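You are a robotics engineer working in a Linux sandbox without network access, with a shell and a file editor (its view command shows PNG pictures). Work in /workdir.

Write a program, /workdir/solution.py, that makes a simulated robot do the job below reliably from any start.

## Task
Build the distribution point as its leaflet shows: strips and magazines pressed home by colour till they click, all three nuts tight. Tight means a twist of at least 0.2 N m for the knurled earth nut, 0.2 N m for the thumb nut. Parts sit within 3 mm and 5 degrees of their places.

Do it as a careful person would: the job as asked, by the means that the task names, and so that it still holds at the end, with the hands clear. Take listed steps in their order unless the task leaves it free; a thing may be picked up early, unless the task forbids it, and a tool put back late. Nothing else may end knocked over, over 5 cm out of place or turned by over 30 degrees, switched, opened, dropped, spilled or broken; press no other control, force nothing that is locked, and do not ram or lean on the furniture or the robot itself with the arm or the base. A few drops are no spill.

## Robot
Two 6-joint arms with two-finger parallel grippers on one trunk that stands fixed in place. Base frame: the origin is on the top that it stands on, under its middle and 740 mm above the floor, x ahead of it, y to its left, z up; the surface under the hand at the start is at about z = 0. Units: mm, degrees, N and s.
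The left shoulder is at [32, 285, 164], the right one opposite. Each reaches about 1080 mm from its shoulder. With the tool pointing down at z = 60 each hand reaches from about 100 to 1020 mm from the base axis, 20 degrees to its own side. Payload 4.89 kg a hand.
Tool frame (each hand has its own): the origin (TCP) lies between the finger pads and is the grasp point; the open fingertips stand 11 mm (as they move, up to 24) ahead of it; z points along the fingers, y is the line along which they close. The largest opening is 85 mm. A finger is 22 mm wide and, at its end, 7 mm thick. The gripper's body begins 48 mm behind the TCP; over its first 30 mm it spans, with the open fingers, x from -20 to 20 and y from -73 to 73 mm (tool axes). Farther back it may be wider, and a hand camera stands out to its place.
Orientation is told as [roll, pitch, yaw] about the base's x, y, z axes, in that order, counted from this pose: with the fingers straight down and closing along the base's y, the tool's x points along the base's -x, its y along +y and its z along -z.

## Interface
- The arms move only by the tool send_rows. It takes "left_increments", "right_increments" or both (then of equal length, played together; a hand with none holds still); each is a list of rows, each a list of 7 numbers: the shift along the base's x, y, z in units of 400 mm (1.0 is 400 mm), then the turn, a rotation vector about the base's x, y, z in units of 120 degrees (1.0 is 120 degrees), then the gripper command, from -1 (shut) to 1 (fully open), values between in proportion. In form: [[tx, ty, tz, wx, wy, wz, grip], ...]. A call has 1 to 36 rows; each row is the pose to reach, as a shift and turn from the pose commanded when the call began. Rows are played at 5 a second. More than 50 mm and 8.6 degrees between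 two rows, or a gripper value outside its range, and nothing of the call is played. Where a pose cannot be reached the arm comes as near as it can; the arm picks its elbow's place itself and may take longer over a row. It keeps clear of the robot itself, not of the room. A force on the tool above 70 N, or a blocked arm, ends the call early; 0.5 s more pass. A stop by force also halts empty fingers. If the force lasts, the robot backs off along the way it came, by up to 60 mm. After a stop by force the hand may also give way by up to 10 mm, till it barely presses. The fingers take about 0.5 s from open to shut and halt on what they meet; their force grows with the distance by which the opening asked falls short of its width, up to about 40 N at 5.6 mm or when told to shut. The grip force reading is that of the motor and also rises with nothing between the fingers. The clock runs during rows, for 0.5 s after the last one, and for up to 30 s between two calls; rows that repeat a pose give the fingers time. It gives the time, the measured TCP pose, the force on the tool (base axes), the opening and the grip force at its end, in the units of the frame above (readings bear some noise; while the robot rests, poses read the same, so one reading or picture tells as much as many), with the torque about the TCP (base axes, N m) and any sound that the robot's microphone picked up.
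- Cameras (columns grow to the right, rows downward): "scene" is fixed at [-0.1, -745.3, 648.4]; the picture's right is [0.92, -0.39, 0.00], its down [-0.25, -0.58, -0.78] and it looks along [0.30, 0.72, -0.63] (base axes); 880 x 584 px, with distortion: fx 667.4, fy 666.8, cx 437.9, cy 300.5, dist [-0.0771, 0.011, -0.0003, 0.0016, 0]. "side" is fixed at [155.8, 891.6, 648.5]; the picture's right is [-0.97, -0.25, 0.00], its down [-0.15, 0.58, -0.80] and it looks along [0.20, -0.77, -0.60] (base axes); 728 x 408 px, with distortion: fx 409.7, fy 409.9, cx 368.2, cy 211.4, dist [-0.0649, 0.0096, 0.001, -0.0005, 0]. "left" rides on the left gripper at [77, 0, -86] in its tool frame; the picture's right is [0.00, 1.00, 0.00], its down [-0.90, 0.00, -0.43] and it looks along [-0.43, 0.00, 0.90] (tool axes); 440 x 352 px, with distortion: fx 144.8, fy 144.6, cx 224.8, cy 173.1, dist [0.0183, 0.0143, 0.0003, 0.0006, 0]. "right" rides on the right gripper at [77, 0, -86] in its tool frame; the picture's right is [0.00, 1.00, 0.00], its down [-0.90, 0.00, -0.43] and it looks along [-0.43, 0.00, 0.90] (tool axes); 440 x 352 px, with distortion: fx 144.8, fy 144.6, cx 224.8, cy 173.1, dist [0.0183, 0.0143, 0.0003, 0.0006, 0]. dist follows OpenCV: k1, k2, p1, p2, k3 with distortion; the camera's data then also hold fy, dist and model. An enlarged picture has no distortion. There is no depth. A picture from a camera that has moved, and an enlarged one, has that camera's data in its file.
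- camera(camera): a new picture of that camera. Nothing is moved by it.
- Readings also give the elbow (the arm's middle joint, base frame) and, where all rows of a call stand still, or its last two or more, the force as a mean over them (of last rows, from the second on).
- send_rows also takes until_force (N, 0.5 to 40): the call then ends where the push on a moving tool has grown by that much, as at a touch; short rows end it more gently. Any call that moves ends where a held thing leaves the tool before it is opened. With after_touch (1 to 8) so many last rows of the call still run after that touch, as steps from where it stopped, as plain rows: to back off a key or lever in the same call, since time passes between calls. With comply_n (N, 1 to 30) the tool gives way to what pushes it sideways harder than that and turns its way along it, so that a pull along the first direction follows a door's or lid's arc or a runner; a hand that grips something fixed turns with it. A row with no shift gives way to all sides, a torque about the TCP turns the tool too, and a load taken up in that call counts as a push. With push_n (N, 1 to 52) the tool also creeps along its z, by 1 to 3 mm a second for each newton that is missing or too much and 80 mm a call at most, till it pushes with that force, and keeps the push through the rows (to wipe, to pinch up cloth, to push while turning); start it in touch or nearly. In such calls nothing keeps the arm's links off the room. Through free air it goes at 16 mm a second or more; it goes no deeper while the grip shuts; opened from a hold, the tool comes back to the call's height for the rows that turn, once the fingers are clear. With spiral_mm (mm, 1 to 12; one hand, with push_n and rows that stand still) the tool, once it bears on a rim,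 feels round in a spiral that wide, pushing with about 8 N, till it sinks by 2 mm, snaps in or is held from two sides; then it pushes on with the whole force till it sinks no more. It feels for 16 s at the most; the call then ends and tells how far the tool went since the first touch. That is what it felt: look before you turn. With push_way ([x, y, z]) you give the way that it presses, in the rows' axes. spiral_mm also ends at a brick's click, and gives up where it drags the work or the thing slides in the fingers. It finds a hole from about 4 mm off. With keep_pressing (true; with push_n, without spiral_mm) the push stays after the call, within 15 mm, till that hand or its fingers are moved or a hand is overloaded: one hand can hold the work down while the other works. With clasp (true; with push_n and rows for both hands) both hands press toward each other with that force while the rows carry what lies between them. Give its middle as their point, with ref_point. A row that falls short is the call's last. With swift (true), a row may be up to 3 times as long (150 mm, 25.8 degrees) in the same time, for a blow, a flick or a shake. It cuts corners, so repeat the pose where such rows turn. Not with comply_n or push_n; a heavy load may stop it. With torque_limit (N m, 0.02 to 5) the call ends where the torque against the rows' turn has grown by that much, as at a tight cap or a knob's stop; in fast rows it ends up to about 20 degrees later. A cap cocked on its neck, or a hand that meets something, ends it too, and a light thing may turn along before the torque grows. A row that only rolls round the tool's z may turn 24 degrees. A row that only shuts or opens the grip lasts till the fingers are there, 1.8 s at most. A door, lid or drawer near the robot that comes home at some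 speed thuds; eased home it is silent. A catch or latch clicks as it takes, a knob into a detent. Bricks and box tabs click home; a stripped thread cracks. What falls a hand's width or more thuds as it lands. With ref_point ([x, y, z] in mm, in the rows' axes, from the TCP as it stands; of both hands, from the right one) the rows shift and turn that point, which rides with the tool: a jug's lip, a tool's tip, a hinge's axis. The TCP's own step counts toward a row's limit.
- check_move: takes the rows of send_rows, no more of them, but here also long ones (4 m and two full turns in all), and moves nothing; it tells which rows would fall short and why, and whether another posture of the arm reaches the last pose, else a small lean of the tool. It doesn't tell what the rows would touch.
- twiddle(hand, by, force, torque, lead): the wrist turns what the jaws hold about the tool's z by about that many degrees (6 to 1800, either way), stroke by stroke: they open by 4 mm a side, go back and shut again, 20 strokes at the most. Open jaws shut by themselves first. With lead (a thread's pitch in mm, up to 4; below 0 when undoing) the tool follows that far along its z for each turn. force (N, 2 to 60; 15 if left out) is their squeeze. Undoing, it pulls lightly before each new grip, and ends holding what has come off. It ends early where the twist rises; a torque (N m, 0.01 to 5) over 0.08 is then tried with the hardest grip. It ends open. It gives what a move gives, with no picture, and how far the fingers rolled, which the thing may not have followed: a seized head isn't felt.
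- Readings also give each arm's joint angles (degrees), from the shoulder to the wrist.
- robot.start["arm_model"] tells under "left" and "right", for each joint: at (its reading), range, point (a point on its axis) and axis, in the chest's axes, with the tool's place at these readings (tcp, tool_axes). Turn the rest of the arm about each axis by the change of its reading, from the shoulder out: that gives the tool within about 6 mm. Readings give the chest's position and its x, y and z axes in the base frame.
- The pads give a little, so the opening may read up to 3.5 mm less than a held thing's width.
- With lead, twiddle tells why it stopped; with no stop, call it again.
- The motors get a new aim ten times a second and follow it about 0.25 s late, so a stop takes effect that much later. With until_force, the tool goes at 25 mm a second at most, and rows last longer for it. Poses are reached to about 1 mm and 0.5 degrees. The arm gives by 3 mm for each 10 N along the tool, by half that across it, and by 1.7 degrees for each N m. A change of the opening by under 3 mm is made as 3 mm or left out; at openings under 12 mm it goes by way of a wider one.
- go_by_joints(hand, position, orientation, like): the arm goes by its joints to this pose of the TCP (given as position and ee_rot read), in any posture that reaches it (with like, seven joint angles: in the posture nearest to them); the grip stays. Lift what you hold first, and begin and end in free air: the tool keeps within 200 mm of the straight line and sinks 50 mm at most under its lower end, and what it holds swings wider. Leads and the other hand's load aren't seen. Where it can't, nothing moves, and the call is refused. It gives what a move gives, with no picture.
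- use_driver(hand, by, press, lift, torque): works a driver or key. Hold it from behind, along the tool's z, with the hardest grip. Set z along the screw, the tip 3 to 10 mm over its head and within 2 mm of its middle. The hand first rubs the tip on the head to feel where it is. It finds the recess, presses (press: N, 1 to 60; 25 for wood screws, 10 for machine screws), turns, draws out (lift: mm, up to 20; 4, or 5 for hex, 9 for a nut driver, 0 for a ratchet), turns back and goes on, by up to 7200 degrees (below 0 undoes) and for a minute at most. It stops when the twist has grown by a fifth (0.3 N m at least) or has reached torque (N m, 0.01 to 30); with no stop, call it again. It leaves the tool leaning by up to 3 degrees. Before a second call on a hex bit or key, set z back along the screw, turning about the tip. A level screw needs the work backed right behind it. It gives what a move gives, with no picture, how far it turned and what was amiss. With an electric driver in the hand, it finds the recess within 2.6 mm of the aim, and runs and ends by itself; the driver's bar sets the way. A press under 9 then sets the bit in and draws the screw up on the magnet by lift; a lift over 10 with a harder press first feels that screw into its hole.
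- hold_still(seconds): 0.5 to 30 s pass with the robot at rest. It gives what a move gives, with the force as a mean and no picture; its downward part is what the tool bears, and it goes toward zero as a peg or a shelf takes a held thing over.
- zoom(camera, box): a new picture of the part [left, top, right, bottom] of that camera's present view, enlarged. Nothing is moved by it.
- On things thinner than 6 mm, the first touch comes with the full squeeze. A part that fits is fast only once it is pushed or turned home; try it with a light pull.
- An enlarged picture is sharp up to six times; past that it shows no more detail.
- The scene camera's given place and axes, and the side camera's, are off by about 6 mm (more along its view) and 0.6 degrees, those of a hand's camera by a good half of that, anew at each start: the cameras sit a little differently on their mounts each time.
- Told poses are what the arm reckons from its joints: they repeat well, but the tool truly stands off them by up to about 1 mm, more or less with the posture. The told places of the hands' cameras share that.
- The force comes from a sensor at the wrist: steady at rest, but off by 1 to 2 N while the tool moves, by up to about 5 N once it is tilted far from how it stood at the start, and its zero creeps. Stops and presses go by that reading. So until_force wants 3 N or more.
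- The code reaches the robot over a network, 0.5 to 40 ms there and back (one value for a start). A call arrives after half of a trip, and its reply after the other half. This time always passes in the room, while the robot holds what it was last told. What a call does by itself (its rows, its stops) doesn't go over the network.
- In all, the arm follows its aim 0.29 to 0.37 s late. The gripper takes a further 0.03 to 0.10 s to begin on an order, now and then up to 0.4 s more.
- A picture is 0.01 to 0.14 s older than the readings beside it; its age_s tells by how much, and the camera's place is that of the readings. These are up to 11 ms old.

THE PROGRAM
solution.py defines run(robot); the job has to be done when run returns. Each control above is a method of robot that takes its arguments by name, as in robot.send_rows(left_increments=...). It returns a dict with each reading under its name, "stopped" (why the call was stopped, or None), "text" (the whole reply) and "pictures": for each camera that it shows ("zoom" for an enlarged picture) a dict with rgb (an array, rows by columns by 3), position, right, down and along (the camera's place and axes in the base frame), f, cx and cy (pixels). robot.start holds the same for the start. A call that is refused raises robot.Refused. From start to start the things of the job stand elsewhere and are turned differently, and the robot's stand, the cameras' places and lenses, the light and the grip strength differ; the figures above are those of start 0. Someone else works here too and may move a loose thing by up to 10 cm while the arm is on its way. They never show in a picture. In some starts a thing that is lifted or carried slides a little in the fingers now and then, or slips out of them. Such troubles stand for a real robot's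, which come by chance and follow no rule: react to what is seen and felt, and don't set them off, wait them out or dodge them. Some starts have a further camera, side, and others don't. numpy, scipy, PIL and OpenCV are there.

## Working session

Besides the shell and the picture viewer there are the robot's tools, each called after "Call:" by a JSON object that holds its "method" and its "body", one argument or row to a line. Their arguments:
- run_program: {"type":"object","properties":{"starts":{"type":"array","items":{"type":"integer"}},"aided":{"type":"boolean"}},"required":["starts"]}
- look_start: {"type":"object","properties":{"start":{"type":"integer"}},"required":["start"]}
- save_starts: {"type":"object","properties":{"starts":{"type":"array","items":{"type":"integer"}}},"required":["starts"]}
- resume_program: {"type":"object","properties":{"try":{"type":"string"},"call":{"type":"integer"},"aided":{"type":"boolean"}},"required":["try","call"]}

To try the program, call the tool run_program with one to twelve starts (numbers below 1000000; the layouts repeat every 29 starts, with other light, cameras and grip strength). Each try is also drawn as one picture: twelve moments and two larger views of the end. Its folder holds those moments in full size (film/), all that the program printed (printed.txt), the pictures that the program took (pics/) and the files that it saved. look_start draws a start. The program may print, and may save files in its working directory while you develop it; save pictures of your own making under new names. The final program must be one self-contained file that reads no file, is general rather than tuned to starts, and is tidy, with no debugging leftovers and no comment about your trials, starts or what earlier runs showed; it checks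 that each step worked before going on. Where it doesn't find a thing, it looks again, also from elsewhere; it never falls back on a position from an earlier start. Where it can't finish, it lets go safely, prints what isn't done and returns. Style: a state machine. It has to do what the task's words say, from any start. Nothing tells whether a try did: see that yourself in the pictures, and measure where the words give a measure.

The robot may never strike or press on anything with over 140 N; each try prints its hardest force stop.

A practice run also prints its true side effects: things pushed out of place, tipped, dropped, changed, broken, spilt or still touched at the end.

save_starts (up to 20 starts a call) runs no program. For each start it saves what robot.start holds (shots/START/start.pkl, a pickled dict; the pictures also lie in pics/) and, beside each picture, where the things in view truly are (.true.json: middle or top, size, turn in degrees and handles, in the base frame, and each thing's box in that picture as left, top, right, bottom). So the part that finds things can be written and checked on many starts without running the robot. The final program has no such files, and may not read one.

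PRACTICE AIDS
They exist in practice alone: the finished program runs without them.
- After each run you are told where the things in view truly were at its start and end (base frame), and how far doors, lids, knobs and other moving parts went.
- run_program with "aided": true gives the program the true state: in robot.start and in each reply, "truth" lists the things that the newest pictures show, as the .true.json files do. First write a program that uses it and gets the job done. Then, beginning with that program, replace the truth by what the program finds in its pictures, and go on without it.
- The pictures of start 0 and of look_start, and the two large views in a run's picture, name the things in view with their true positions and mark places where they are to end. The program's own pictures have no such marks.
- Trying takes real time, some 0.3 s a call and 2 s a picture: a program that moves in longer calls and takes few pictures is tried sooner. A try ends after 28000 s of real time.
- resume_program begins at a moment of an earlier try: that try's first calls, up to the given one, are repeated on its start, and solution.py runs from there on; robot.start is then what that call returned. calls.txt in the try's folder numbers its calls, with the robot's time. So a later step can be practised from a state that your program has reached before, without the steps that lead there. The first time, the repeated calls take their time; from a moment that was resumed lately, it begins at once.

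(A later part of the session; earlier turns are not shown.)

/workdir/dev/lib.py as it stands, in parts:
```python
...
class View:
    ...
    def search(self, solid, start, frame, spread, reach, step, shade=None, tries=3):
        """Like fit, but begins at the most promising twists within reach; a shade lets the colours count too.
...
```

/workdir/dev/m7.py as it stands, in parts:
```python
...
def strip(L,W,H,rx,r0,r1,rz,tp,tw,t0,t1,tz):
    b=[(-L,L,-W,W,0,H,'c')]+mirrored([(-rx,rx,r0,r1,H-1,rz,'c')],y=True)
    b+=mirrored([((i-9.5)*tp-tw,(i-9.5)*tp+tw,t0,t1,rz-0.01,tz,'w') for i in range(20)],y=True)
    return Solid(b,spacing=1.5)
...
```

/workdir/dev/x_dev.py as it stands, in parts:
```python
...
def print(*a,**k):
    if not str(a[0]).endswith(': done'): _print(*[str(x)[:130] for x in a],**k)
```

Call:
{"method": "run_program", "body": {
  "starts": [6,9,12,14]
}}

```text
start 6: the program ran to its end; ended at 3246 s after 1326 calls; force stops 0; side effects: dp bar on the floor; picture: runs/021_start6/film.png
truly, at the start (base frame, mm): distribution case middle [321.0, -44.0, 49.0], turned -92.0 degrees; cable grommet middle [553.0, -359.0, 10.0], turned -180.0 degrees; cable grommet middle [494.0, -353.0, 10.0], turned -150.0 degrees; earth bar middle [75.0, -71.0, 6.0], turned 43.0 degrees; case cover middle [332.0, 253.0, 38.0], turned 179.0 degrees; terminal strip middle [399.0, -242.0, 16.0], turned -100.0 degrees; arrester magazine middle [301.0, -402.0, 14.0], turned 10.0 degrees; terminal strip middle [149.0, -179.0, 16.0], turned -94.0 degrees; arrester magazine middle [318.0, -334.0, 14.0], turned 3.0 degrees; terminal strip middle [344.0, -230.0, 16.0], turned -97.0 degrees; arrester magazine middle [269.0, -467.0, 11.0],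 turned 175.0 degrees; knurled earth nut middle [470.0, -78.0, 8.0], turned -106.0 degrees; thumb nut middle [338.0, 109.0, 8.0], turned -2.0 degrees; thumb nut middle [477.0, 8.0, 8.0], turned -47.0 degrees; distribution point leaflet middle [625.0, 6.0, 133.0], turned -92.0 degrees
truly, at the end (base frame, mm): distribution case middle [319.0, -44.0, 49.0], turned -92.0 degrees; cable grommet middle [230.0, 25.0, 22.0], turned 88.0 degrees; cable grommet middle [456.0, -219.0, 10.0], turned -8.0 degrees; earth bar middle [-307.0, -559.0, -734.0], turned 112.0 degrees; case cover middle [332.0, 253.0, 38.0], turned 179.0 degrees; terminal strip middle [398.0, -241.0, 16.0], turned -100.0 degrees; arrester magazine middle [301.0, -402.0, 14.0], turned 10.0 degrees; terminal strip middle [345.0, -44.0, 38.0], turned -92.0 degrees; arrester magazine middle [364.0, -224.0, 14.0], turned -96.0 degrees; terminal strip middle [341.0, -230.0, 16.0], turned -96.0 degrees; arrester magazine middle [269.0, -467.0, 11.0], turned 175.0 degrees; knurled earth nut middle [259.0, -42.0, 42.0], turned 116.0 degrees; thumb nut middle [338.0, 109.0, 8.0], turned -2.0 degrees; thumb nut middle [477.0, 8.0, 8.0], turned -47.0 degrees; distribution point leaflet middle [625.0, 6.0, 133.0], turned -92.0 degrees; scrap tray middle [385.0, 485.0, 13.0], turned -93.0 degrees
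truly, parts that move: white kit box lid flap turns from 90 (shut) to 0 (open) degrees: 0 at the start, 0 to 0 on the way, 0 at the end; white kit box lid turns from 90 (shut) to 0 (open) degrees: 0 at the start, 0 to 0 on the way, 0 at the end; white kit box right lid wing turns from 90 (shut) to 0 (open) degrees: 0 at the start, 0 to 0 on the way, 0 at the end; white kit box left lid wing turns from 90 (shut) to 0 (open) degrees: 0 at the start, 0 to 0 on the way, 0 at the end; white kit box right back ear turns from 90 (shut) to 0 (open) degrees: 0 at the start, 0 to 0 on the way, 0 at the end
[t=92 call=91 carry] earth bar: TEST DROP table
the earth bar was not found
not done: earth bar, earth nut, first grommet, second grommet, orange strip, orange magazine
[t=848 call=358 carry] earth nut: TEST DROP table
[t=1154 call=458 grip] first grommet: the first grommet is not where it was
[t=1198 call=490 carry] first grommet: TEST DROP table
[t=1363 call=592 carry] second grommet: TEST DROP table
[t=1471 call=632 approach] second grommet: the second grommet is not where it was
[t=1795 call=784 approach] second grommet: the second grommet is not where it was
[t=1930 call=838 grip] second grommet: the second grommet is not where it was
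[t=2047 call=874 grip] second grommet: the second grommet is not where it was
[t=2379 call=1004 carry] orange strip: TEST DROP table
[t=2516 call=1090 carry] orange magazine: TEST DROP table
[t=2685 call=1153 approach] orange magazine: no way to grip it was found
[t=2762 call=1177 approach] orange magazine: no way to grip it was found
[t=2948 call=1212 approach] orange magazine: no way to grip it was found
[t=2958 call=1223 approach] orange magazine: no way to grip it was found
[t=2976 call=1244 approach] orange magazine: no way to grip it was found
[t=2999 call=1269 approach] orange magazine: no way to grip it was found
[t=3067 call=1285 approach] orange magazine: no way to grip it was found
[t=3151 call=1306 approach] orange magazine: no way to grip it was found
[t=3171 call=1325 approach] orange magazine: no way to grip it was found
not done: orange magazine
end t 3245.6 calls 1326

start 9: the program ran to its end; ended at 1687 s after 875 calls; force stops 0; side effects: none; picture: runs/021_start9/film.png
truly, at the start (base frame, mm): distribution case middle [323.0, 86.0, 49.0], turned -91.0 degrees; cable grommet middle [479.0, -334.0, 10.0], turned -37.0 degrees; cable grommet middle [475.0, -42.0, 10.0], turned -6.0 degrees; earth bar middle [472.0, 20.0, 6.0], turned 46.0 degrees; case cover middle [358.0, 356.0, 38.0], turned 136.0 degrees; terminal strip middle [366.0, -122.0, 16.0], turned -79.0 degrees; arrester magazine middle [384.0, -326.0, 14.0], turned 0.0 degrees; terminal strip middle [217.0, -107.0, 10.0], turned 141.0 degrees; arrester magazine middle [273.0, -278.0, 14.0], turned 0.0 degrees; terminal strip middle [311.0, -138.0, 16.0], turned -97.0 degrees; arrester magazine middle [311.0, -433.0, 11.0], turned 84.0 degrees; knurled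 earth nut middle [470.0, -109.0, 8.0], turned -133.0 degrees; thumb nut middle [457.0, 169.0, 8.0], turned -116.0 degrees; thumb nut middle [477.0, 88.0, 8.0], turned 86.0 degrees; distribution point leaflet middle [619.0, 70.0, 133.0], turned -89.0 degrees
truly, at the end (base frame, mm): distribution case middle [324.0, 86.0, 49.0], turned -91.0 degrees; cable grommet middle [230.0, 22.0, 22.0], turned 89.0 degrees; cable grommet middle [346.0, -180.0, 10.0], turned -117.0 degrees; earth bar middle [386.0, -32.0, 7.0], turned 3.0 degrees; case cover middle [358.0, 356.0, 38.0], turned 136.0 degrees; terminal strip middle [366.0, -120.0, 16.0], turned -80.0 degrees; arrester magazine middle [384.0, -326.0, 14.0], turned 0.0 degrees; terminal strip middle [350.0, 85.0, 38.0], turned -91.0 degrees; arrester magazine middle [350.0, 85.0, 57.0], turned -91.0 degrees; terminal strip middle [310.0, -138.0, 16.0], turned -98.0 degrees; arrester magazine middle [311.0, -433.0, 11.0], turned 84.0 degrees; knurled earth nut middle [264.0, 87.0, 42.0], turned -16.0 degrees; thumb nut middle [457.0, 169.0, 8.0], turned -116.0 degrees; thumb nut middle [477.0, 88.0, 8.0], turned 86.0 degrees; scrap tray middle [385.0, 585.0, 13.0], turned -93.0 degrees
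truly, parts that move: white kit box lid flap turns from 90 (shut) to 0 (open) degrees: 0 at the start, 0 to 0 on the way, 0 at the end; white kit box right lid wing turns from 90 (shut) to 0 (open) degrees: 0 at the start, 0 to 0 on the way, 0 at the end
[t=90 call=88 carry] earth bar: TEST DROP table
[t=98 call=116 approach] earth bar: no way to grip it was found
[t=209 call=134 approach] earth bar: no way to grip it was found
[t=227 call=164 approach] earth bar: no way to grip it was found
[t=466 call=215 grip] earth bar: the open fingers met something
[t=472 call=218 approach] earth bar: no way to grip it was found
[t=482 call=247 approach] earth bar: no way to grip it was found
[t=567 call=280 approach] earth bar: no way to grip it was found
[t=690 call=297 approach] earth bar: no way to grip it was found
not done: earth bar, earth nut, first grommet, second grommet, orange strip, orange magazine
[t=723 call=315 carry] earth nut: TEST DROP table
[t=974 call=387 grip] first grommet: the first grommet is not where it was
[t=1018 call=421 carry] first grommet: TEST DROP table
[t=1030 call=443 approach] first grommet: no way to grip it was found
[t=1101 call=493 approach] second grommet: no way to grip it was found
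[t=1107 call=511 approach] second grommet: no way to grip it was found
[t=1127 call=530 approach] second grommet: no way to grip it was found
[t=1149 call=553 approach] second grommet: no way to grip it was found
[t=1171 call=572 approach] second grommet: no way to grip it was found
[t=1211 call=597 approach] second grommet: no way to grip it was found
[t=1278 call=629 approach] second grommet: no way to grip it was found
[t=1346 call=647 approach] second grommet: no way to grip it was found
[t=1369 call=672 approach] second grommet: no way to grip it was found
[t=1416 call=689 approach] second grommet: no way to grip it was found
not done: second grommet, orange strip, orange magazine
[t=1464 call=722 hand_over] orange strip: TEST DROP table
[t=1581 call=807 carry] orange magazine: TEST DROP table
end t 1686.7 calls 875

start 12: the program ran to its end; ended at 1475 s after 1047 calls; force stops 0; side effects: none; picture: runs/021_start12/film.png
truly, at the start (base frame, mm): distribution case middle [303.0, 59.0, 49.0], turned -92.0 degrees; cable grommet middle [464.0, -140.0, 10.0], turned -168.0 degrees; cable grommet middle [401.0, -159.0, 10.0], turned -7.0 degrees; earth bar middle [191.0, -300.0, 6.0], turned -145.0 degrees; case cover middle [363.0, 333.0, 38.0], turned 65.0 degrees; terminal strip middle [346.0, -148.0, 16.0], turned -89.0 degrees; arrester magazine middle [329.0, -329.0, 14.0], turned -42.0 degrees; terminal strip middle [212.0, -159.0, 10.0], turned 141.0 degrees; arrester magazine middle [334.0, -247.0, 11.0], turned -2.0 degrees; terminal strip middle [306.0, -136.0, 16.0], turned -88.0 degrees; arrester magazine middle [306.0, -455.0, 11.0], turned -179.0 degrees; knurled earth nut middle [489.0, -72.0, 8.0], turned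 65.0 degrees; thumb nut middle [477.0, 147.0, 8.0], turned 136.0 degrees; thumb nut middle [445.0, -5.0, 8.0], turned -119.0 degrees; distribution point leaflet middle [637.0, 76.0, 133.0], turned -90.0 degrees
truly, at the end (base frame, mm): distribution case middle [303.0, 59.0, 49.0], turned -92.0 degrees; cable grommet middle [214.0, 128.0, 22.0], turned -93.0 degrees; cable grommet middle [265.0, -132.0, 8.0], turned -171.0 degrees; earth bar middle [244.0, 62.0, 28.0], turned 88.0 degrees; case cover middle [363.0, 333.0, 38.0], turned 65.0 degrees; terminal strip middle [346.0, -148.0, 16.0], turned -89.0 degrees; arrester magazine middle [329.0, -329.0, 14.0], turned -42.0 degrees; terminal strip middle [329.0, 58.0, 38.0], turned 88.0 degrees; arrester magazine middle [329.0, 58.0, 57.0], turned 88.0 degrees; terminal strip middle [307.0, -135.0, 16.0], turned -88.0 degrees; arrester magazine middle [306.0, -455.0, 11.0], turned -179.0 degrees; knurled earth nut middle [387.0, -206.0, 13.0], turned -74.0 degrees; thumb nut middle [477.0, 147.0, 8.0], turned 136.0 degrees; thumb nut middle [445.0, -5.0, 8.0], turned -119.0 degrees; scrap tray middle [385.0, 585.0, 13.0], turned -93.0 degrees
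truly, parts that move: white kit box lid flap turns from 90 (shut) to 0 (open) degrees: 0 at the start, 0 to 0 on the way, 0 at the end; white kit box right lid wing turns from 90 (shut) to 0 (open) degrees: 0 at the start, 0 to 0 on the way, 0 at the end
[t=191 call=198 carry] earth bar: TEST DROP table
[t=462 call=322 carry] earth nut: TEST DROP table
[t=476 call=349 approach] earth nut: no way to grip it was found
[t=502 call=373 approach] earth nut: no way to grip it was found
[t=533 call=407 approach] earth nut: no way to grip it was found
[t=579 call=429 approach] earth nut: no way to grip it was found
[t=613 call=453 approach] earth nut: no way to grip it was found
[t=653 call=481 approach] earth nut: no way to grip it was found
[t=684 call=508 approach] earth nut: no way to grip it was found
[t=727 call=537 approach] earth nut: no way to grip it was found
[t=763 call=564 approach] earth nut: no way to grip it was found
not done: earth nut, first grommet, second grommet, orange strip, orange magazine
[t=821 call=583 carry] first grommet: TEST DROP table
[t=852 call=606 grip] first grommet: the open fingers met something
[t=867 call=617 grip] first grommet: the fingers shut to 4.0 mm, which is not its width
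[t=895 call=634 grip] first grommet: the fingers shut to 0.0 mm, which is not its width
[t=918 call=650 grip] first grommet: the fingers shut to 0.0 mm, which is not its width
[t=938 call=660 approach] first grommet: the first grommet is not where it was
[t=978 call=695 grip] first grommet: the fingers shut to 0.0 mm, which is not its width
[t=984 call=699 approach] first grommet: no way to grip it was found
[t=995 call=727 approach] first grommet: no way to grip it was found
[t=1035 call=747 approach] first grommet: no way to grip it was found
not done: first grommet, second grommet, orange strip, orange magazine
[t=1087 call=774 grip] second grommet: the second grommet is not where it was
[t=1134 call=811 carry] second grommet: TEST DROP table
[t=1311 call=926 hand_over] orange strip: TEST DROP table
[t=1417 call=1009 hand_over] orange magazine: no free way was found for the left arm
end t 1475.3 calls 1047

start 14: the program ran to its end; ended at 1115 s after 719 calls; force stops 0; side effects: dp magazine orange was dropped, not set down; dp bar was dropped, not set down; dp earth nut was dropped, not set down; picture: runs/021_start14/film.png
truly, at the start (base frame, mm): distribution case middle [296.0, -79.0, 49.0], turned -5.0 degrees; cable grommet middle [326.0, -363.0, 10.0], turned 29.0 degrees; cable grommet middle [280.0, -597.0, 10.0], turned -84.0 degrees; earth bar middle [532.0, -543.0, 6.0], turned 20.0 degrees; case cover middle [188.0, 177.0, 38.0], turned -90.0 degrees; terminal strip middle [386.0, -341.0, 16.0], turned -87.0 degrees; arrester magazine middle [311.0, -518.0, 14.0], turned -23.0 degrees; terminal strip middle [90.0, -175.0, 10.0], turned -98.0 degrees; arrester magazine middle [262.0, -433.0, 14.0], turned 1.0 degrees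; terminal strip middle [259.0, -267.0, 16.0], turned -97.0 degrees; arrester magazine middle [407.0, -638.0, 11.0], turned 174.0 degrees; knurled earth nut middle [453.0, -195.0, 8.0], turned -65.0 degrees; thumb nut middle [458.0, -72.0, 8.0], turned 12.0 degrees; thumb nut middle [389.0, -236.0, 8.0], turned 89.0 degrees; distribution point leaflet middle [628.0, -133.0, 133.0], turned -91.0 degrees; white kit box right lid wing middle [259.0, -920.0, 1.0], turned to 0.0 degrees (shut 90.0, open 0.0)
truly, at the end (base frame, mm): distribution case middle [295.0, -78.0, 49.0], turned -5.0 degrees; cable grommet middle [352.0, -176.0, 22.0], turned -5.0 degrees; cable grommet middle [223.0, -164.0, 22.0], turned 175.0 degrees; earth bar middle [472.0, -662.0, 6.0], turned 82.0 degrees; case cover middle [188.0, 177.0, 38.0], turned -90.0 degrees; terminal strip middle [389.0, -342.0, 16.0], turned -89.0 degrees; arrester magazine middle [311.0, -518.0, 14.0], turned -23.0 degrees; terminal strip middle [298.0, -52.0, 38.0], turned -5.0 degrees; arrester magazine middle [237.0, -340.0, 14.0], turned -34.0 degrees; terminal strip middle [259.0, -266.0, 16.0], turned -97.0 degrees; arrester magazine middle [402.0, -652.0, 11.0], turned 164.0 degrees; knurled earth nut middle [290.0, -138.0, 42.0], turned 37.0 degrees; thumb nut middle [458.0, -72.0, 8.0], turned 12.0 degrees; thumb nut middle [389.0, -236.0, 8.0], turned 89.0 degrees; knurled cover nut middle [299.0, 625.0, 70.0], turned -90.0 degrees; distribution point leaflet middle [628.0, -133.0, 133.0], turned -91.0 degrees
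truly, parts that move: white kit box right lid wing turns from 90 (shut) to 0 (open) degrees: 0 at the start, 0 to 0 on the way, 0 at the end; white kit box lid flap turns from 90 (shut) to 0 (open) degrees: 0 at the start, 0 to 0 on the way, 0 at the end
[t=113 call=141 carry] earth bar: TEST DROP table
[t=122 call=160 approach] earth bar: no way to grip it was found
[t=140 call=179 approach] earth bar: no way to grip it was found
[t=155 call=188 approach] earth bar: no way to grip it was found
[t=165 call=206 approach] earth bar: no way to grip it was found
[t=184 call=224 approach] earth bar: no way to grip it was found
[t=200 call=235 approach] earth bar: no way to grip it was found
[t=211 call=253 approach] earth bar: no way to grip it was found
[t=229 call=265 approach] earth bar: no way to grip it was found
not done: earth bar, earth nut, first grommet, second grommet, orange strip, orange magazine
[t=261 call=283 carry] earth nut: TEST DROP table
[t=582 call=395 carry] first grommet: TEST DROP table
[t=678 call=462 carry] second grommet: TEST DROP table
[t=740 call=503 hand_over] orange strip: TEST DROP table
[t=853 call=587 carry] orange magazine: TEST DROP table
[t=901 call=616 approach] orange magazine: no way to grip it was found
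[t=927 call=627 approach] orange magazine: no way to grip it was found
[t=954 call=644 approach] orange magazine: no way to grip it was found
[t=985 call=655 approach] orange magazine: no way to grip it was found
[t=996 call=666 approach] orange magazine: no way to grip it was found
[t=1020 call=683 approach] orange magazine: no way to grip it was found
[t=1055 call=692 approach] orange magazine: no way to grip it was found
[t=1064 call=703 approach] orange magazine: no way to grip it was found
[t=1088 call=718 approach] orange magazine: no way to grip it was found
not done: orange magazine
end t 1115.3 calls 719
```

```bash
cd /workdir/dev; python3 - <<'E'
import re
for r in ['021_start6','021_start9','021_start12','021_start14']:
    print('==',r); show=0
    for e in open(f'/workdir/runs/{r}/log.txt'):
        if 'TEST DROP' in e: show=1; print(e.strip()[3:]); continue
        if show and e.startswith('##') and ('identify' in e or 'rummage' in e or 'FOUND' in e):
            if 'FOUND' in e: show=0; print('   ',e.strip()[3:150]); continue
            m=re.search(r'see (\S+) (\w+) (.*?) q=(\S+) like=(\S+) .* at=(\[.*?\]) yaw=(\S+) up=(\[.*?\]) px=\S+ cpu=(\S+)',e)
            show+=1
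            if show<7 and (m.group(2)=='rummage' or float(m.group(4))>0.6): print('     ',*m.groups())
E
```

```text
== 021_start6
TROUBLE in carry: TEST DROP table
      96_34 identify orange strip~ 0.87 0.79/1.0 [150.9 -179.3 0.2] 86.3 [0.0 -0.0 1.0] 0.4
      104_38 rummage earth bar~ 0.47 0.58/0.9 [-95.1 -2.6 21.3] 4.3 [-0.2 0.1 -1.0] 9.6
    FOUND case [322.6 -44.5 48.8] 0.88 MISSING ['earth bar']
TROUBLE in carry: TEST DROP table
      365_151 identify green strip~ 0.82 0.79/1.0 [345.2 -230.6 0.2] 83.2 [-0.0 -0.0 1.0] 0.5
      367_152 identify blue strip~ 0.81 0.77/1.0 [400.5 -242.0 0.2] 79.6 [-0.0 -0.0 1.0] 0.4
    FOUND case [322.6 -44.5 48.8] 0.88; earth nut [465.0 -217.9 7.9] 0.82 MISSING ['earth bar']
TROUBLE in carry: TEST DROP table
      496_200 identify orange magazine~ 0.70 0.83/1.0 [315.9 -333.5 -0.0] 3.4 [0.0 -0.0 1.0] 0.4
      499_201 identify green magazine~ 0.81 0.98/1.0 [265.7 -481.1 11.4] 175.3 [0.0 1.0 -0.0] 0.4
      500_202 identify green strip~ 0.71 0.68/1.0 [340.5 -236.5 -0.1] 83.2 [-0.0 0.0 1.0] 0.4
      504_204 identify blue magazine~ 0.63 0.80/1.0 [299.2 -401.6 -0.2] 10.3 [-0.0 0.0 1.0] 0.3
    FOUND case [319.4 -43.8 47.8] 1.00; first grommet [537.6 -472.2 8.1] 0.87 MISSING ['earth bar']
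TROUBLE in carry: TEST DROP table
      597_229 identify orange magazine~ 0.66 0.80/1.0 [319.9 -333.9 -0.1] 3.3 [-0.0 -0.0 1.0] 0.4
      599_230 identify green strip~ 0.81 0.75/1.0 [344.9 -230.4 0.3] 83.2 [-0.0 -0.0 1.0] 0.4
      600_231 identify blue magazine~ 0.70 0.80/1.0 [302.6 -402.3 0.1] 10.1 [-0.0 0.0 1.0] 0.3
      601_232 identify blue strip~ 0.77 0.73/1.0 [400.1 -241.7 0.5] 79.6 [-0.0 -0.0 1.0] 0.4
      603_233 identify second thumb nut~ 0.79 0.92/1.0 [478.3 7.7 0.1] 66.0 [-0.0 -0.0 1.0] 0.0
    FOUND case [319.6 -44.3 47.7] 1.00; second grommet [251.5 -124.0 64.7] 0.62 MISSING ['earth bar']
TROUBLE in carry: TEST DROP table
      1011_512 identify orange strip~ 0.84 0.95/1.0 [133.3 -246.7 10.2] 27.9 [0.0 -1.0 -0.0] 0.5
      1012_513 identify orange magazine~ 0.72 0.82/1.0 [320.2 -334.2 0.1] 3.3 [0.0 0.0 1.0] 0.6
      1015_514 identify green strip~ 0.88 0.81/1.0 [345.8 -230.4 0.2] 83.2 [0.0 -0.0 1.0] 0.6
      1016_515 identify blue strip~ 0.75 0.70/1.0 [401.3 -241.8 0.3] 79.6 [0.0 -0.0 1.0] 0.6
    FOUND case [319.0 -44.0 49.2] 1.00; orange strip [126.0 -232.8 10.2] 0.84 MISSING ['earth bar']
TROUBLE in carry: TEST DROP table
      1097_543 identify orange strip~ 0.64 0.68/1.0 [363.8 -228.3 31.5] 83.9 [0.0 0.0 -1.0] 0.5
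      1097_544 identify orange magazine~ 0.63 0.83/1.0 [364.6 -223.5 28.7] 82.8 [0.0 0.0 -1.0] 0.5
      1099_547 identify green magazine~ 0.77 0.70/1.0 [269.4 -481.4 11.3] 175.1 [0.0 1.0 -0.0] 0.5
    FOUND case [319.9 -42.9 49.1] 1.00; orange magazine [364.6 -224.6 14.3] 0.67 MISSING ['earth bar']
== 021_start9
TROUBLE in carry: TEST DROP table
      93_33 identify orange magazine~ 0.63 0.80/0.6 [273.5 -277.5 0.1] 0.4 [0.0 0.0 1.0] 0.3
      94_34 identify green strip~ 0.80 0.74/1.0 [310.8 -137.3 0.2] 83.0 [-0.0 -0.0 1.0] 0.4
      95_35 identify blue magazine~ 0.72 0.81/1.0 [383.5 -325.8 0.0] 0.1 [-0.0 -0.0 1.0] 0.3
      96_36 identify blue strip~ 0.77 0.80/1.0 [365.5 -121.1 0.2] 101.0 [0.0 -0.0 1.0] 0.4
      97_37 identify earth bar~ 0.68 0.54/1.0 [385.7 -24.9 6.6] 2.7 [0.0 1.0 0.0] 0.5
    FOUND case [323.4 86.8 48.8] 0.86; earth bar [386.0 -30.9 6.6] 0.70; earth nut [470.4 -108.2 7.6] 0.66; first grommet [474.7 -41.2 9.8] 0.90; secon
TROUBLE in carry: TEST DROP table
      325_156 identify green strip~ 0.81 0.78/1.0 [310.8 -137.3 0.2] 83.0 [-0.0 -0.0 1.0] 0.5
      326_157 identify blue magazine~ 0.71 0.82/1.0 [383.8 -326.1 -0.0] -0.0 [-0.0 -0.0 1.0] 0.4
      327_158 identify blue strip~ 0.79 0.72/1.0 [365.0 -120.2 0.3] 99.6 [0.0 -0.0 1.0] 0.5
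      328_159 identify earth bar~ 0.67 0.56/1.0 [386.4 -36.9 6.5] 2.6 [0.0 -1.0 -0.0] 0.5
    FOUND case [323.4 86.8 48.8] 0.86; earth nut [454.3 -142.0 21.5] 0.70 MISSING []
TROUBLE in carry: TEST DROP table
      430_203 identify orange strip~ 0.73 0.90/1.0 [206.7 -118.7 10.3] 140.6 [0.0 1.0 0.0] 0.4
      431_204 identify orange magazine~ 0.70 0.80/1.0 [272.3 -278.1 -0.0] 0.4 [0.0 0.0 1.0] 0.3
      434_205 identify green strip~ 0.76 0.78/1.0 [309.4 -137.8 0.2] 82.0 [0.0 -0.0 1.0] 0.3
      437_206 identify blue strip~ 0.82 0.86/1.0 [365.2 -120.1 -0.0] 100.0 [0.0 -0.0 1.0] 0.3
      438_207 identify earth bar~ 0.83 0.80/1.0 [386.0 -37.3 6.7] 2.6 [0.0 -1.0 -0.0] 0.4
    FOUND case [323.8 85.8 48.9] 1.00; first grommet [345.9 -179.7 9.8] 0.86 MISSING []
TROUBLE in hand_over: TEST DROP table
      727_370 identify orange strip~ 0.89 0.93/1.0 [184.1 -153.8 9.4] 60.5 [-0.0 -1.0 0.0] 0.3
      728_371 identify orange magazine~ 0.67 0.81/1.0 [273.5 -277.6 -0.1] 0.4 [0.0 -0.0 1.0] 0.4
      731_372 identify green strip~ 0.85 0.79/1.0 [310.4 -137.4 0.1] 82.0 [-0.0 -0.0 1.0] 0.4
      732_373 identify blue magazine~ 0.70 0.83/1.0 [383.7 -326.1 -0.2] 0.1 [-0.0 -0.0 1.0] 0.4
      733_374 identify blue strip~ 0.85 0.80/1.0 [366.2 -119.4 0.1] 99.9 [-0.0 -0.0 1.0] 0.4
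    FOUND case [323.4 86.1 49.2] 1.00; orange strip [170.4 -146.1 9.5] 0.89 MISSING []
TROUBLE in carry: TEST DROP table
      815_401 identify orange magazine~ 0.70 0.87/1.0 [288.4 -260.6 11.4] 135.3 [-0.0 -1.0 -0.0] 0.3
      817_403 identify green magazine~ 0.71 0.97/1.0 [297.7 -431.4 10.9] 83.6 [0.0 1.0 -0.0] 0.4
      818_404 identify green strip~ 0.79 0.83/1.0 [310.2 -137.2 0.2] 82.0 [0.0 -0.0 1.0] 0.4
    FOUND case [322.9 85.4 49.0] 1.00; orange magazine [278.4 -270.7 11.4] 0.70 MISSING []
== 021_start12
TROUBLE in carry: TEST DROP table
      206_66 identify orange strip~ 0.89 0.95/1.0 [217.7 -153.0 10.0] 164.7 [0.0 1.0 -0.0] 0.4
      207_68 identify orange magazine~ 0.72 0.86/1.0 [344.5 -228.7 11.5] -4.5 [0.0 1.0 -0.0] 0.4
      211_69 identify green magazine~ 0.79 0.73/1.0 [307.3 -468.2 11.1] 1.3 [0.0 -1.0 -0.0] 0.4
      212_70 identify green strip~ 0.84 0.76/1.0 [307.0 -134.5 0.2] 91.8 [0.0 -0.0 1.0] 0.5
    FOUND case [303.9 60.8 48.8] 0.87; earth bar [261.7 -235.0 6.2] 0.66 MISSING []
TROUBLE in carry: TEST DROP table
      329_110 identify orange strip~ 0.61 0.74/1.0 [350.4 -247.6 31.5] 177.3 [-0.0 0.0 -1.0] 0.4
      329_111 identify orange magazine~ 0.66 0.72/1.0 [344.9 -228.6 11.2] 175.2 [0.0 -1.0 -0.0] 0.4
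      333_112 identify green magazine~ 0.72 0.68/1.0 [307.6 -468.2 11.1] 1.2 [-0.0 -1.0 -0.0] 0.3
      334_113 identify green strip~ 0.77 0.69/1.0 [306.8 -134.7 0.2] 91.8 [0.0 -0.0 1.0] 0.5
      337_114 identify blue magazine~ 0.68 0.80/1.0 [330.2 -328.3 0.0] 138.1 [-0.0 0.0 1.0] 0.4
    FOUND case [303.9 60.6 47.9] 1.00; earth nut [381.9 -181.6 12.9] 0.66 MISSING []
TROUBLE in carry: TEST DROP table
      590_267 identify orange strip~ 0.86 0.93/1.0 [217.1 -153.0 9.7] 164.6 [0.0 1.0 -0.0] 0.4
      591_268 identify orange strip~ 0.61 0.60/1.0 [347.2 -247.3 31.4] -4.3 [-0.0 -0.0 -1.0] 0.4
      591_269 identify orange magazine~ 0.83 0.97/1.0 [344.4 -228.1 11.6] -4.4 [0.0 1.0 -0.0] 0.4
      593_270 identify green strip~ 0.81 0.87/1.0 [307.3 -134.3 0.4] 92.0 [0.0 0.0 1.0] 0.5
      595_271 identify blue magazine~ 0.66 0.80/1.0 [330.1 -328.7 -0.1] 138.2 [0.0 -0.0 1.0] 0.3
    FOUND case [303.9 60.6 47.9] 1.00; first grommet [282.9 -184.1 7.7] 0.83 MISSING []
TROUBLE in carry: TEST DROP table
      817_366 identify orange magazine~ 0.80 0.97/1.0 [343.2 -228.4 10.7] 175.5 [-0.0 -1.0 -0.0] 0.3
      818_367 identify orange strip~ 0.65 0.76/1.0 [236.5 -122.9 9.9] 10.7 [0.0 -1.0 -0.0] 0.3
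      821_368 identify green magazine~ 0.71 0.70/1.0 [306.9 -468.0 10.9] 1.2 [0.0 -1.0 -0.0] 0.4
      822_369 identify green strip~ 0.83 0.76/1.0 [306.3 -134.0 0.0] 92.1 [0.0 0.0 1.0] 0.4
      825_370 identify blue magazine~ 0.71 0.82/1.0 [329.5 -328.0 -0.1] 138.2 [-0.0 0.0 1.0] 0.4
    FOUND case [303.9 60.6 47.9] 1.00; second grommet [426.4 -276.1 8.0] 0.90 MISSING []
TROUBLE in hand_over: TEST DROP table
      933_409 identify orange strip~ 0.69 0.89/1.0 [326.6 -143.2 10.1] 164.5 [-0.0 1.0 0.0] 0.3
      934_410 identify orange magazine~ 0.84 0.95/1.0 [344.2 -228.0 11.6] -4.5 [0.0 1.0 -0.0] 0.4
      938_412 identify blue magazine~ 0.64 0.80/1.0 [330.1 -327.6 0.0] 138.2 [-0.0 0.0 1.0] 0.3
      941_413 identify second thumb nut~ 0.79 0.93/1.0 [477.6 148.8 0.1] 57.5 [-0.0 -0.0 1.0] 0.0
    FOUND case [303.8 60.8 48.1] 1.00; orange strip [335.3 -130.3 45.3] 0.84 MISSING ['first grommet']
== 021_start14
TROUBLE in carry: TEST DROP table
      150_49 identify green magazine~ 0.73 0.74/1.0 [397.4 -665.8 11.1] 164.0 [0.0 1.0 -0.0] 0.4
      155_51 identify blue strip~ 0.77 0.75/1.0 [385.6 -340.6 -0.1] 93.1 [0.0 -0.0 1.0] 0.5
      156_52 identify earth bar~ 0.85 0.91/1.0 [471.0 -662.1 12.2] 81.8 [0.0 -0.0 -1.0] 0.5
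      157_53 identify second grommet~ 0.90 0.96/1.0 [325.7 -363.2 0.3] 28.9 [-0.0 0.0 1.0] 0.1
    FOUND case [295.5 -80.5 48.0] 0.87; earth bar [471.0 -662.1 6.1] 0.85 MISSING []
TROUBLE in carry: TEST DROP table
      288_93 identify orange magazine~ 0.70 0.80/1.0 [261.5 -434.6 -0.3] 0.8 [-0.0 -0.0 1.0] 0.3
      290_94 identify green strip~ 0.81 0.76/1.0 [257.8 -268.1 -0.1] 82.6 [-0.0 0.0 1.0] 0.4
      291_95 identify blue magazine~ 0.72 0.82/1.0 [310.2 -519.2 -0.3] 157.4 [-0.0 0.0 1.0] 0.4
      292_96 identify blue strip~ 0.74 0.84/1.0 [388.0 -342.9 -0.1] 90.6 [0.0 -0.0 1.0] 0.4
    FOUND case [295.5 -80.5 48.0] 0.87; earth nut [363.2 -275.8 7.7] 0.77 MISSING ['earth bar']
TROUBLE in carry: TEST DROP table
      403_136 identify orange magazine~ 0.70 0.81/1.0 [261.1 -438.0 0.1] -3.9 [0.0 0.0 1.0] 0.4
      405_137 identify green magazine~ 0.62 0.68/1.0 [397.5 -666.1 11.0] 164.1 [-0.0 1.0 -0.0] 0.4
      406_138 identify green strip~ 0.83 0.78/1.0 [258.0 -267.9 -0.0] 82.6 [0.0 0.0 1.0] 0.5
      409_139 identify blue magazine~ 0.69 0.83/1.0 [310.4 -519.1 -0.3] 157.5 [-0.0 0.0 1.0] 0.4
      410_140 identify blue strip~ 0.79 0.82/1.0 [388.2 -342.5 -0.0] 90.6 [0.0 -0.0 1.0] 0.5
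    FOUND case [295.4 -77.9 48.1] 1.00; first grommet [295.3 -393.8 9.5] 0.94 MISSING []
TROUBLE in carry: TEST DROP table
TROUBLE in hand_over: TEST DROP table
      512_174 identify orange strip~ 0.84 0.93/1.0 [37.2 -102.4 10.2] 163.2 [0.0 1.0 0.0] 0.4
      513_175 identify orange magazine~ 0.75 0.82/1.0 [261.7 -438.6 -0.3] -3.8 [0.0 0.0 1.0] 0.4
      516_176 identify green strip~ 0.84 0.77/1.0 [258.7 -268.7 -0.2] 82.7 [-0.0 -0.0 1.0] 0.4
    FOUND case [294.0 -78.9 48.2] 1.00; orange strip [41.8 -87.3 10.2] 0.84 MISSING []
TROUBLE in carry: TEST DROP table
      595_200 identify orange strip~ 0.68 0.69/1.0 [230.9 -339.5 31.6] 146.3 [-0.0 0.0 -1.0] 0.4
      595_201 identify orange magazine~ 0.65 0.86/1.0 [236.0 -340.9 28.4] 146.9 [0.0 0.0 -1.0] 0.4
      597_202 identify green strip~ 0.77 0.80/1.0 [258.8 -266.3 -0.0] 83.1 [0.0 0.0 1.0] 0.4
      599_204 identify blue strip~ 0.84 0.82/1.0 [388.2 -342.0 -0.3] 90.5 [-0.0 -0.0 1.0] 0.4
    FOUND case [295.6 -78.1 47.8] 1.00; orange magazine [235.5 -340.2 13.7] 0.73 MISSING []
```

```bash
cd /workdir; ls -la dev; wc -l dev/*.py; ls runs
```

```text
total 5840
drwxr-xr-x 3 agent agent    4096 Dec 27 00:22 .
drwxr-xr-x 8 agent agent    4096 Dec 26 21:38 ..
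-rw-r--r-- 1 agent agent   10388 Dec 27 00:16 a_geom.py
-rw-r--r-- 1 agent agent   12366 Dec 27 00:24 b_things.py
-rw-r--r-- 1 agent agent    3640 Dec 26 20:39 base.py
-rw-r--r-- 1 agent agent     293 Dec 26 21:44 build.py
-rw-r--r-- 1 agent agent   15465 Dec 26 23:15 c_vision.bak
-rw-r--r-- 1 agent agent   15607 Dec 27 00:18 c_vision.py
-rw-r--r-- 1 agent agent    1045 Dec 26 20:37 cal0.pkl
-rw-r--r-- 1 agent agent    1595 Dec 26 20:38 cal1.pkl
-rw-r--r-- 1 agent agent     196 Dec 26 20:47 calR.pkl
-rw-r--r-- 1 agent agent 5199477 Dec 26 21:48 colours.pkl
-rw-r--r-- 1 agent agent   13370 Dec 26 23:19 d_arm.py
-rw-r--r-- 1 agent agent    1232 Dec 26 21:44 dv.py
-rw-r--r-- 1 agent agent   19984 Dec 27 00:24 e_room.py
-rw-r--r-- 1 agent agent     281 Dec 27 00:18 ed.py
-rw-r--r-- 1 agent agent   14279 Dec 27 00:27 f_eyes.py
-rw-r--r-- 1 agent agent    1503 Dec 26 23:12 fv.py
-rw-r--r-- 1 agent agent   15953 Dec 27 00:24 g_job.py
-rw-r--r-- 1 agent agent  101947 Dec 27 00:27 lib.py
-rw-r--r-- 1 agent agent     761 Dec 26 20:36 m1.py
-rw-r--r-- 1 agent agent    1022 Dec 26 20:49 m10.py
-rw-r--r-- 1 agent agent     893 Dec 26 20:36 m2.py
-rw-r--r-- 1 agent agent     913 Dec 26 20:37 m3.py
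-rw-r--r-- 1 agent agent    1784 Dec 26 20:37 m4.py
-rw-r--r-- 1 agent agent    1558 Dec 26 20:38 m5.py
-rw-r--r-- 1 agent agent    1182 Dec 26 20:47 m6.py
-rw-r--r-- 1 agent agent    3160 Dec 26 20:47 m7.py
-rw-r--r-- 1 agent agent    1593 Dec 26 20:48 m8.py
-rw-r--r-- 1 agent agent    1115 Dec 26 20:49 m9.py
-rw-r--r-- 1 agent agent    6168 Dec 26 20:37 meas.py
-rwxr-xr-x 1 agent agent     146 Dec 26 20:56 mkexp.sh
-rw-r--r-- 1 agent agent     447 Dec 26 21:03 mont.py
-rw-r--r-- 1 agent agent    4117 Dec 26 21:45 mounts.pkl
drwxr-xr-x 2 agent agent    4096 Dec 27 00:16 old020
-rw-r--r-- 1 agent agent     412 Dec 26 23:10 ovm.py
-rw-r--r-- 1 agent agent    2587 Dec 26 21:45 p1.py
-rw-r--r-- 1 agent agent    3840 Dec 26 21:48 p2.py
-rw-r--r-- 1 agent agent    2796 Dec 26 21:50 p3.py
-rw-r--r-- 1 agent agent     817 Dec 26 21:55 p4.py
-rw-r--r-- 1 agent agent     587 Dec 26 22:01 p5.py
-rw-r--r-- 1 agent agent    3622 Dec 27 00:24 q1.py
-rw-r--r-- 1 agent agent     829 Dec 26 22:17 q2.py
-rw-r--r-- 1 agent agent    1150 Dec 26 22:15 q3.py
-rw-r--r-- 1 agent agent    1189 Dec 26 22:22 q4.py
-rw-r--r-- 1 agent agent     754 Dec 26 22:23 q5.py
-rw-r--r-- 1 agent agent  147879 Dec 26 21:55 rows1.pkl
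-rw-r--r-- 1 agent agent  146104 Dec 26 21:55 rows11.pkl
-rw-r--r-- 1 agent agent    1259 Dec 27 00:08 sl.py
-rw-r--r-- 1 agent agent     598 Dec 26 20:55 t1.py
-rw-r--r-- 1 agent agent     506 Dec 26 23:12 t2.py
-rw-r--r-- 1 agent agent    1222 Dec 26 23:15 t3.py
-rw-r--r-- 1 agent agent     568 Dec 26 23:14 t4.py
-rw-r--r-- 1 agent agent     230 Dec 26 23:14 t5.py
-rw-r--r-- 1 agent agent    1284 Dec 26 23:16 t6.py
-rw-r--r-- 1 agent agent     382 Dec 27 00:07 t7.py
-rw-r--r-- 1 agent agent     641 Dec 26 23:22 t8.py
-rw-r--r-- 1 agent agent    1574 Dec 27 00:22 t9.py
-rw-r--r-- 1 agent agent     857 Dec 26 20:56 x1.py
-rw-r--r-- 1 agent agent    1191 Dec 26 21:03 x2.py
-rw-r--r-- 1 agent agent     450 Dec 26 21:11 x3.py
-rw-r--r-- 1 agent agent     767 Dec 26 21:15 x4.py
-rw-r--r-- 1 agent agent     987 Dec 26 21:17 x5.py
-rw-r--r-- 1 agent agent    1918 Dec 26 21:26 x6.py
-rw-r--r-- 1 agent agent     997 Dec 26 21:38 x7.py
-rw-r--r-- 1 agent agent    1510 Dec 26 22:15 x8.py
-rw-r--r-- 1 agent agent    2973 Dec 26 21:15 x_common.py
-rw-r--r-- 1 agent agent    7471 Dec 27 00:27 x_dev.py
-rw-r--r-- 1 agent agent     186 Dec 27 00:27 x_run.py
   239 dev/a_geom.py
   217 dev/b_things.py
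    65 dev/base.py
     8 dev/build.py
   269 dev/c_vision.py
   241 dev/d_arm.py
    22 dev/dv.py
   354 dev/e_room.py
     4 dev/ed.py
   239 dev/f_eyes.py
    29 dev/fv.py
   358 dev/g_job.py
  1917 dev/lib.py
    16 dev/m1.py
    13 dev/m10.py
    18 dev/m2.py
    16 dev/m3.py
    29 dev/m4.py
    21 dev/m5.py
    19 dev/m6.py
    44 dev/m7.py
    21 dev/m8.py
    18 dev/m9.py
   109 dev/meas.py
     8 dev/mont.py
     7 dev/ovm.py
    43 dev/p1.py
    63 dev/p2.py
    47 dev/p3.py
    10 dev/p4.py
    12 dev/p5.py
    51 dev/q1.py
    13 dev/q2.py
    15 dev/q3.py
    15 dev/q4.py
    12 dev/q5.py
    11 dev/sl.py
    10 dev/t1.py
    10 dev/t2.py
    22 dev/t3.py
     9 dev/t4.py
     4 dev/t5.py
    17 dev/t6.py
     7 dev/t7.py
     9 dev/t8.py
    20 dev/t9.py
    19 dev/x1.py
    25 dev/x2.py
    12 dev/x3.py
    15 dev/x4.py
    22 dev/x5.py
    36 dev/x6.py
    22 dev/x7.py
    28 dev/x8.py
    55 dev/x_common.py
   110 dev/x_dev.py
     1 dev/x_run.py
  5046 total
003_start0
004_start0
005_start0
006_start0
007_start0
008_start0
009_start0
010_start0
011_start0
012_start0
013_start0
014_start0
015_start1
015_start11
015_start13
015_start15
015_start18
015_start2
015_start22
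015_start26
015_start3
015_start4
015_start7
015_start8
016_start0
017_start0
018_start0
018_start1
018_start10
018_start2
019_start0
019_start1
019_start10
019_start2
020_start0
020_start2
020_start3
020_start5
021_start12
021_start14
021_start6
021_start9
```

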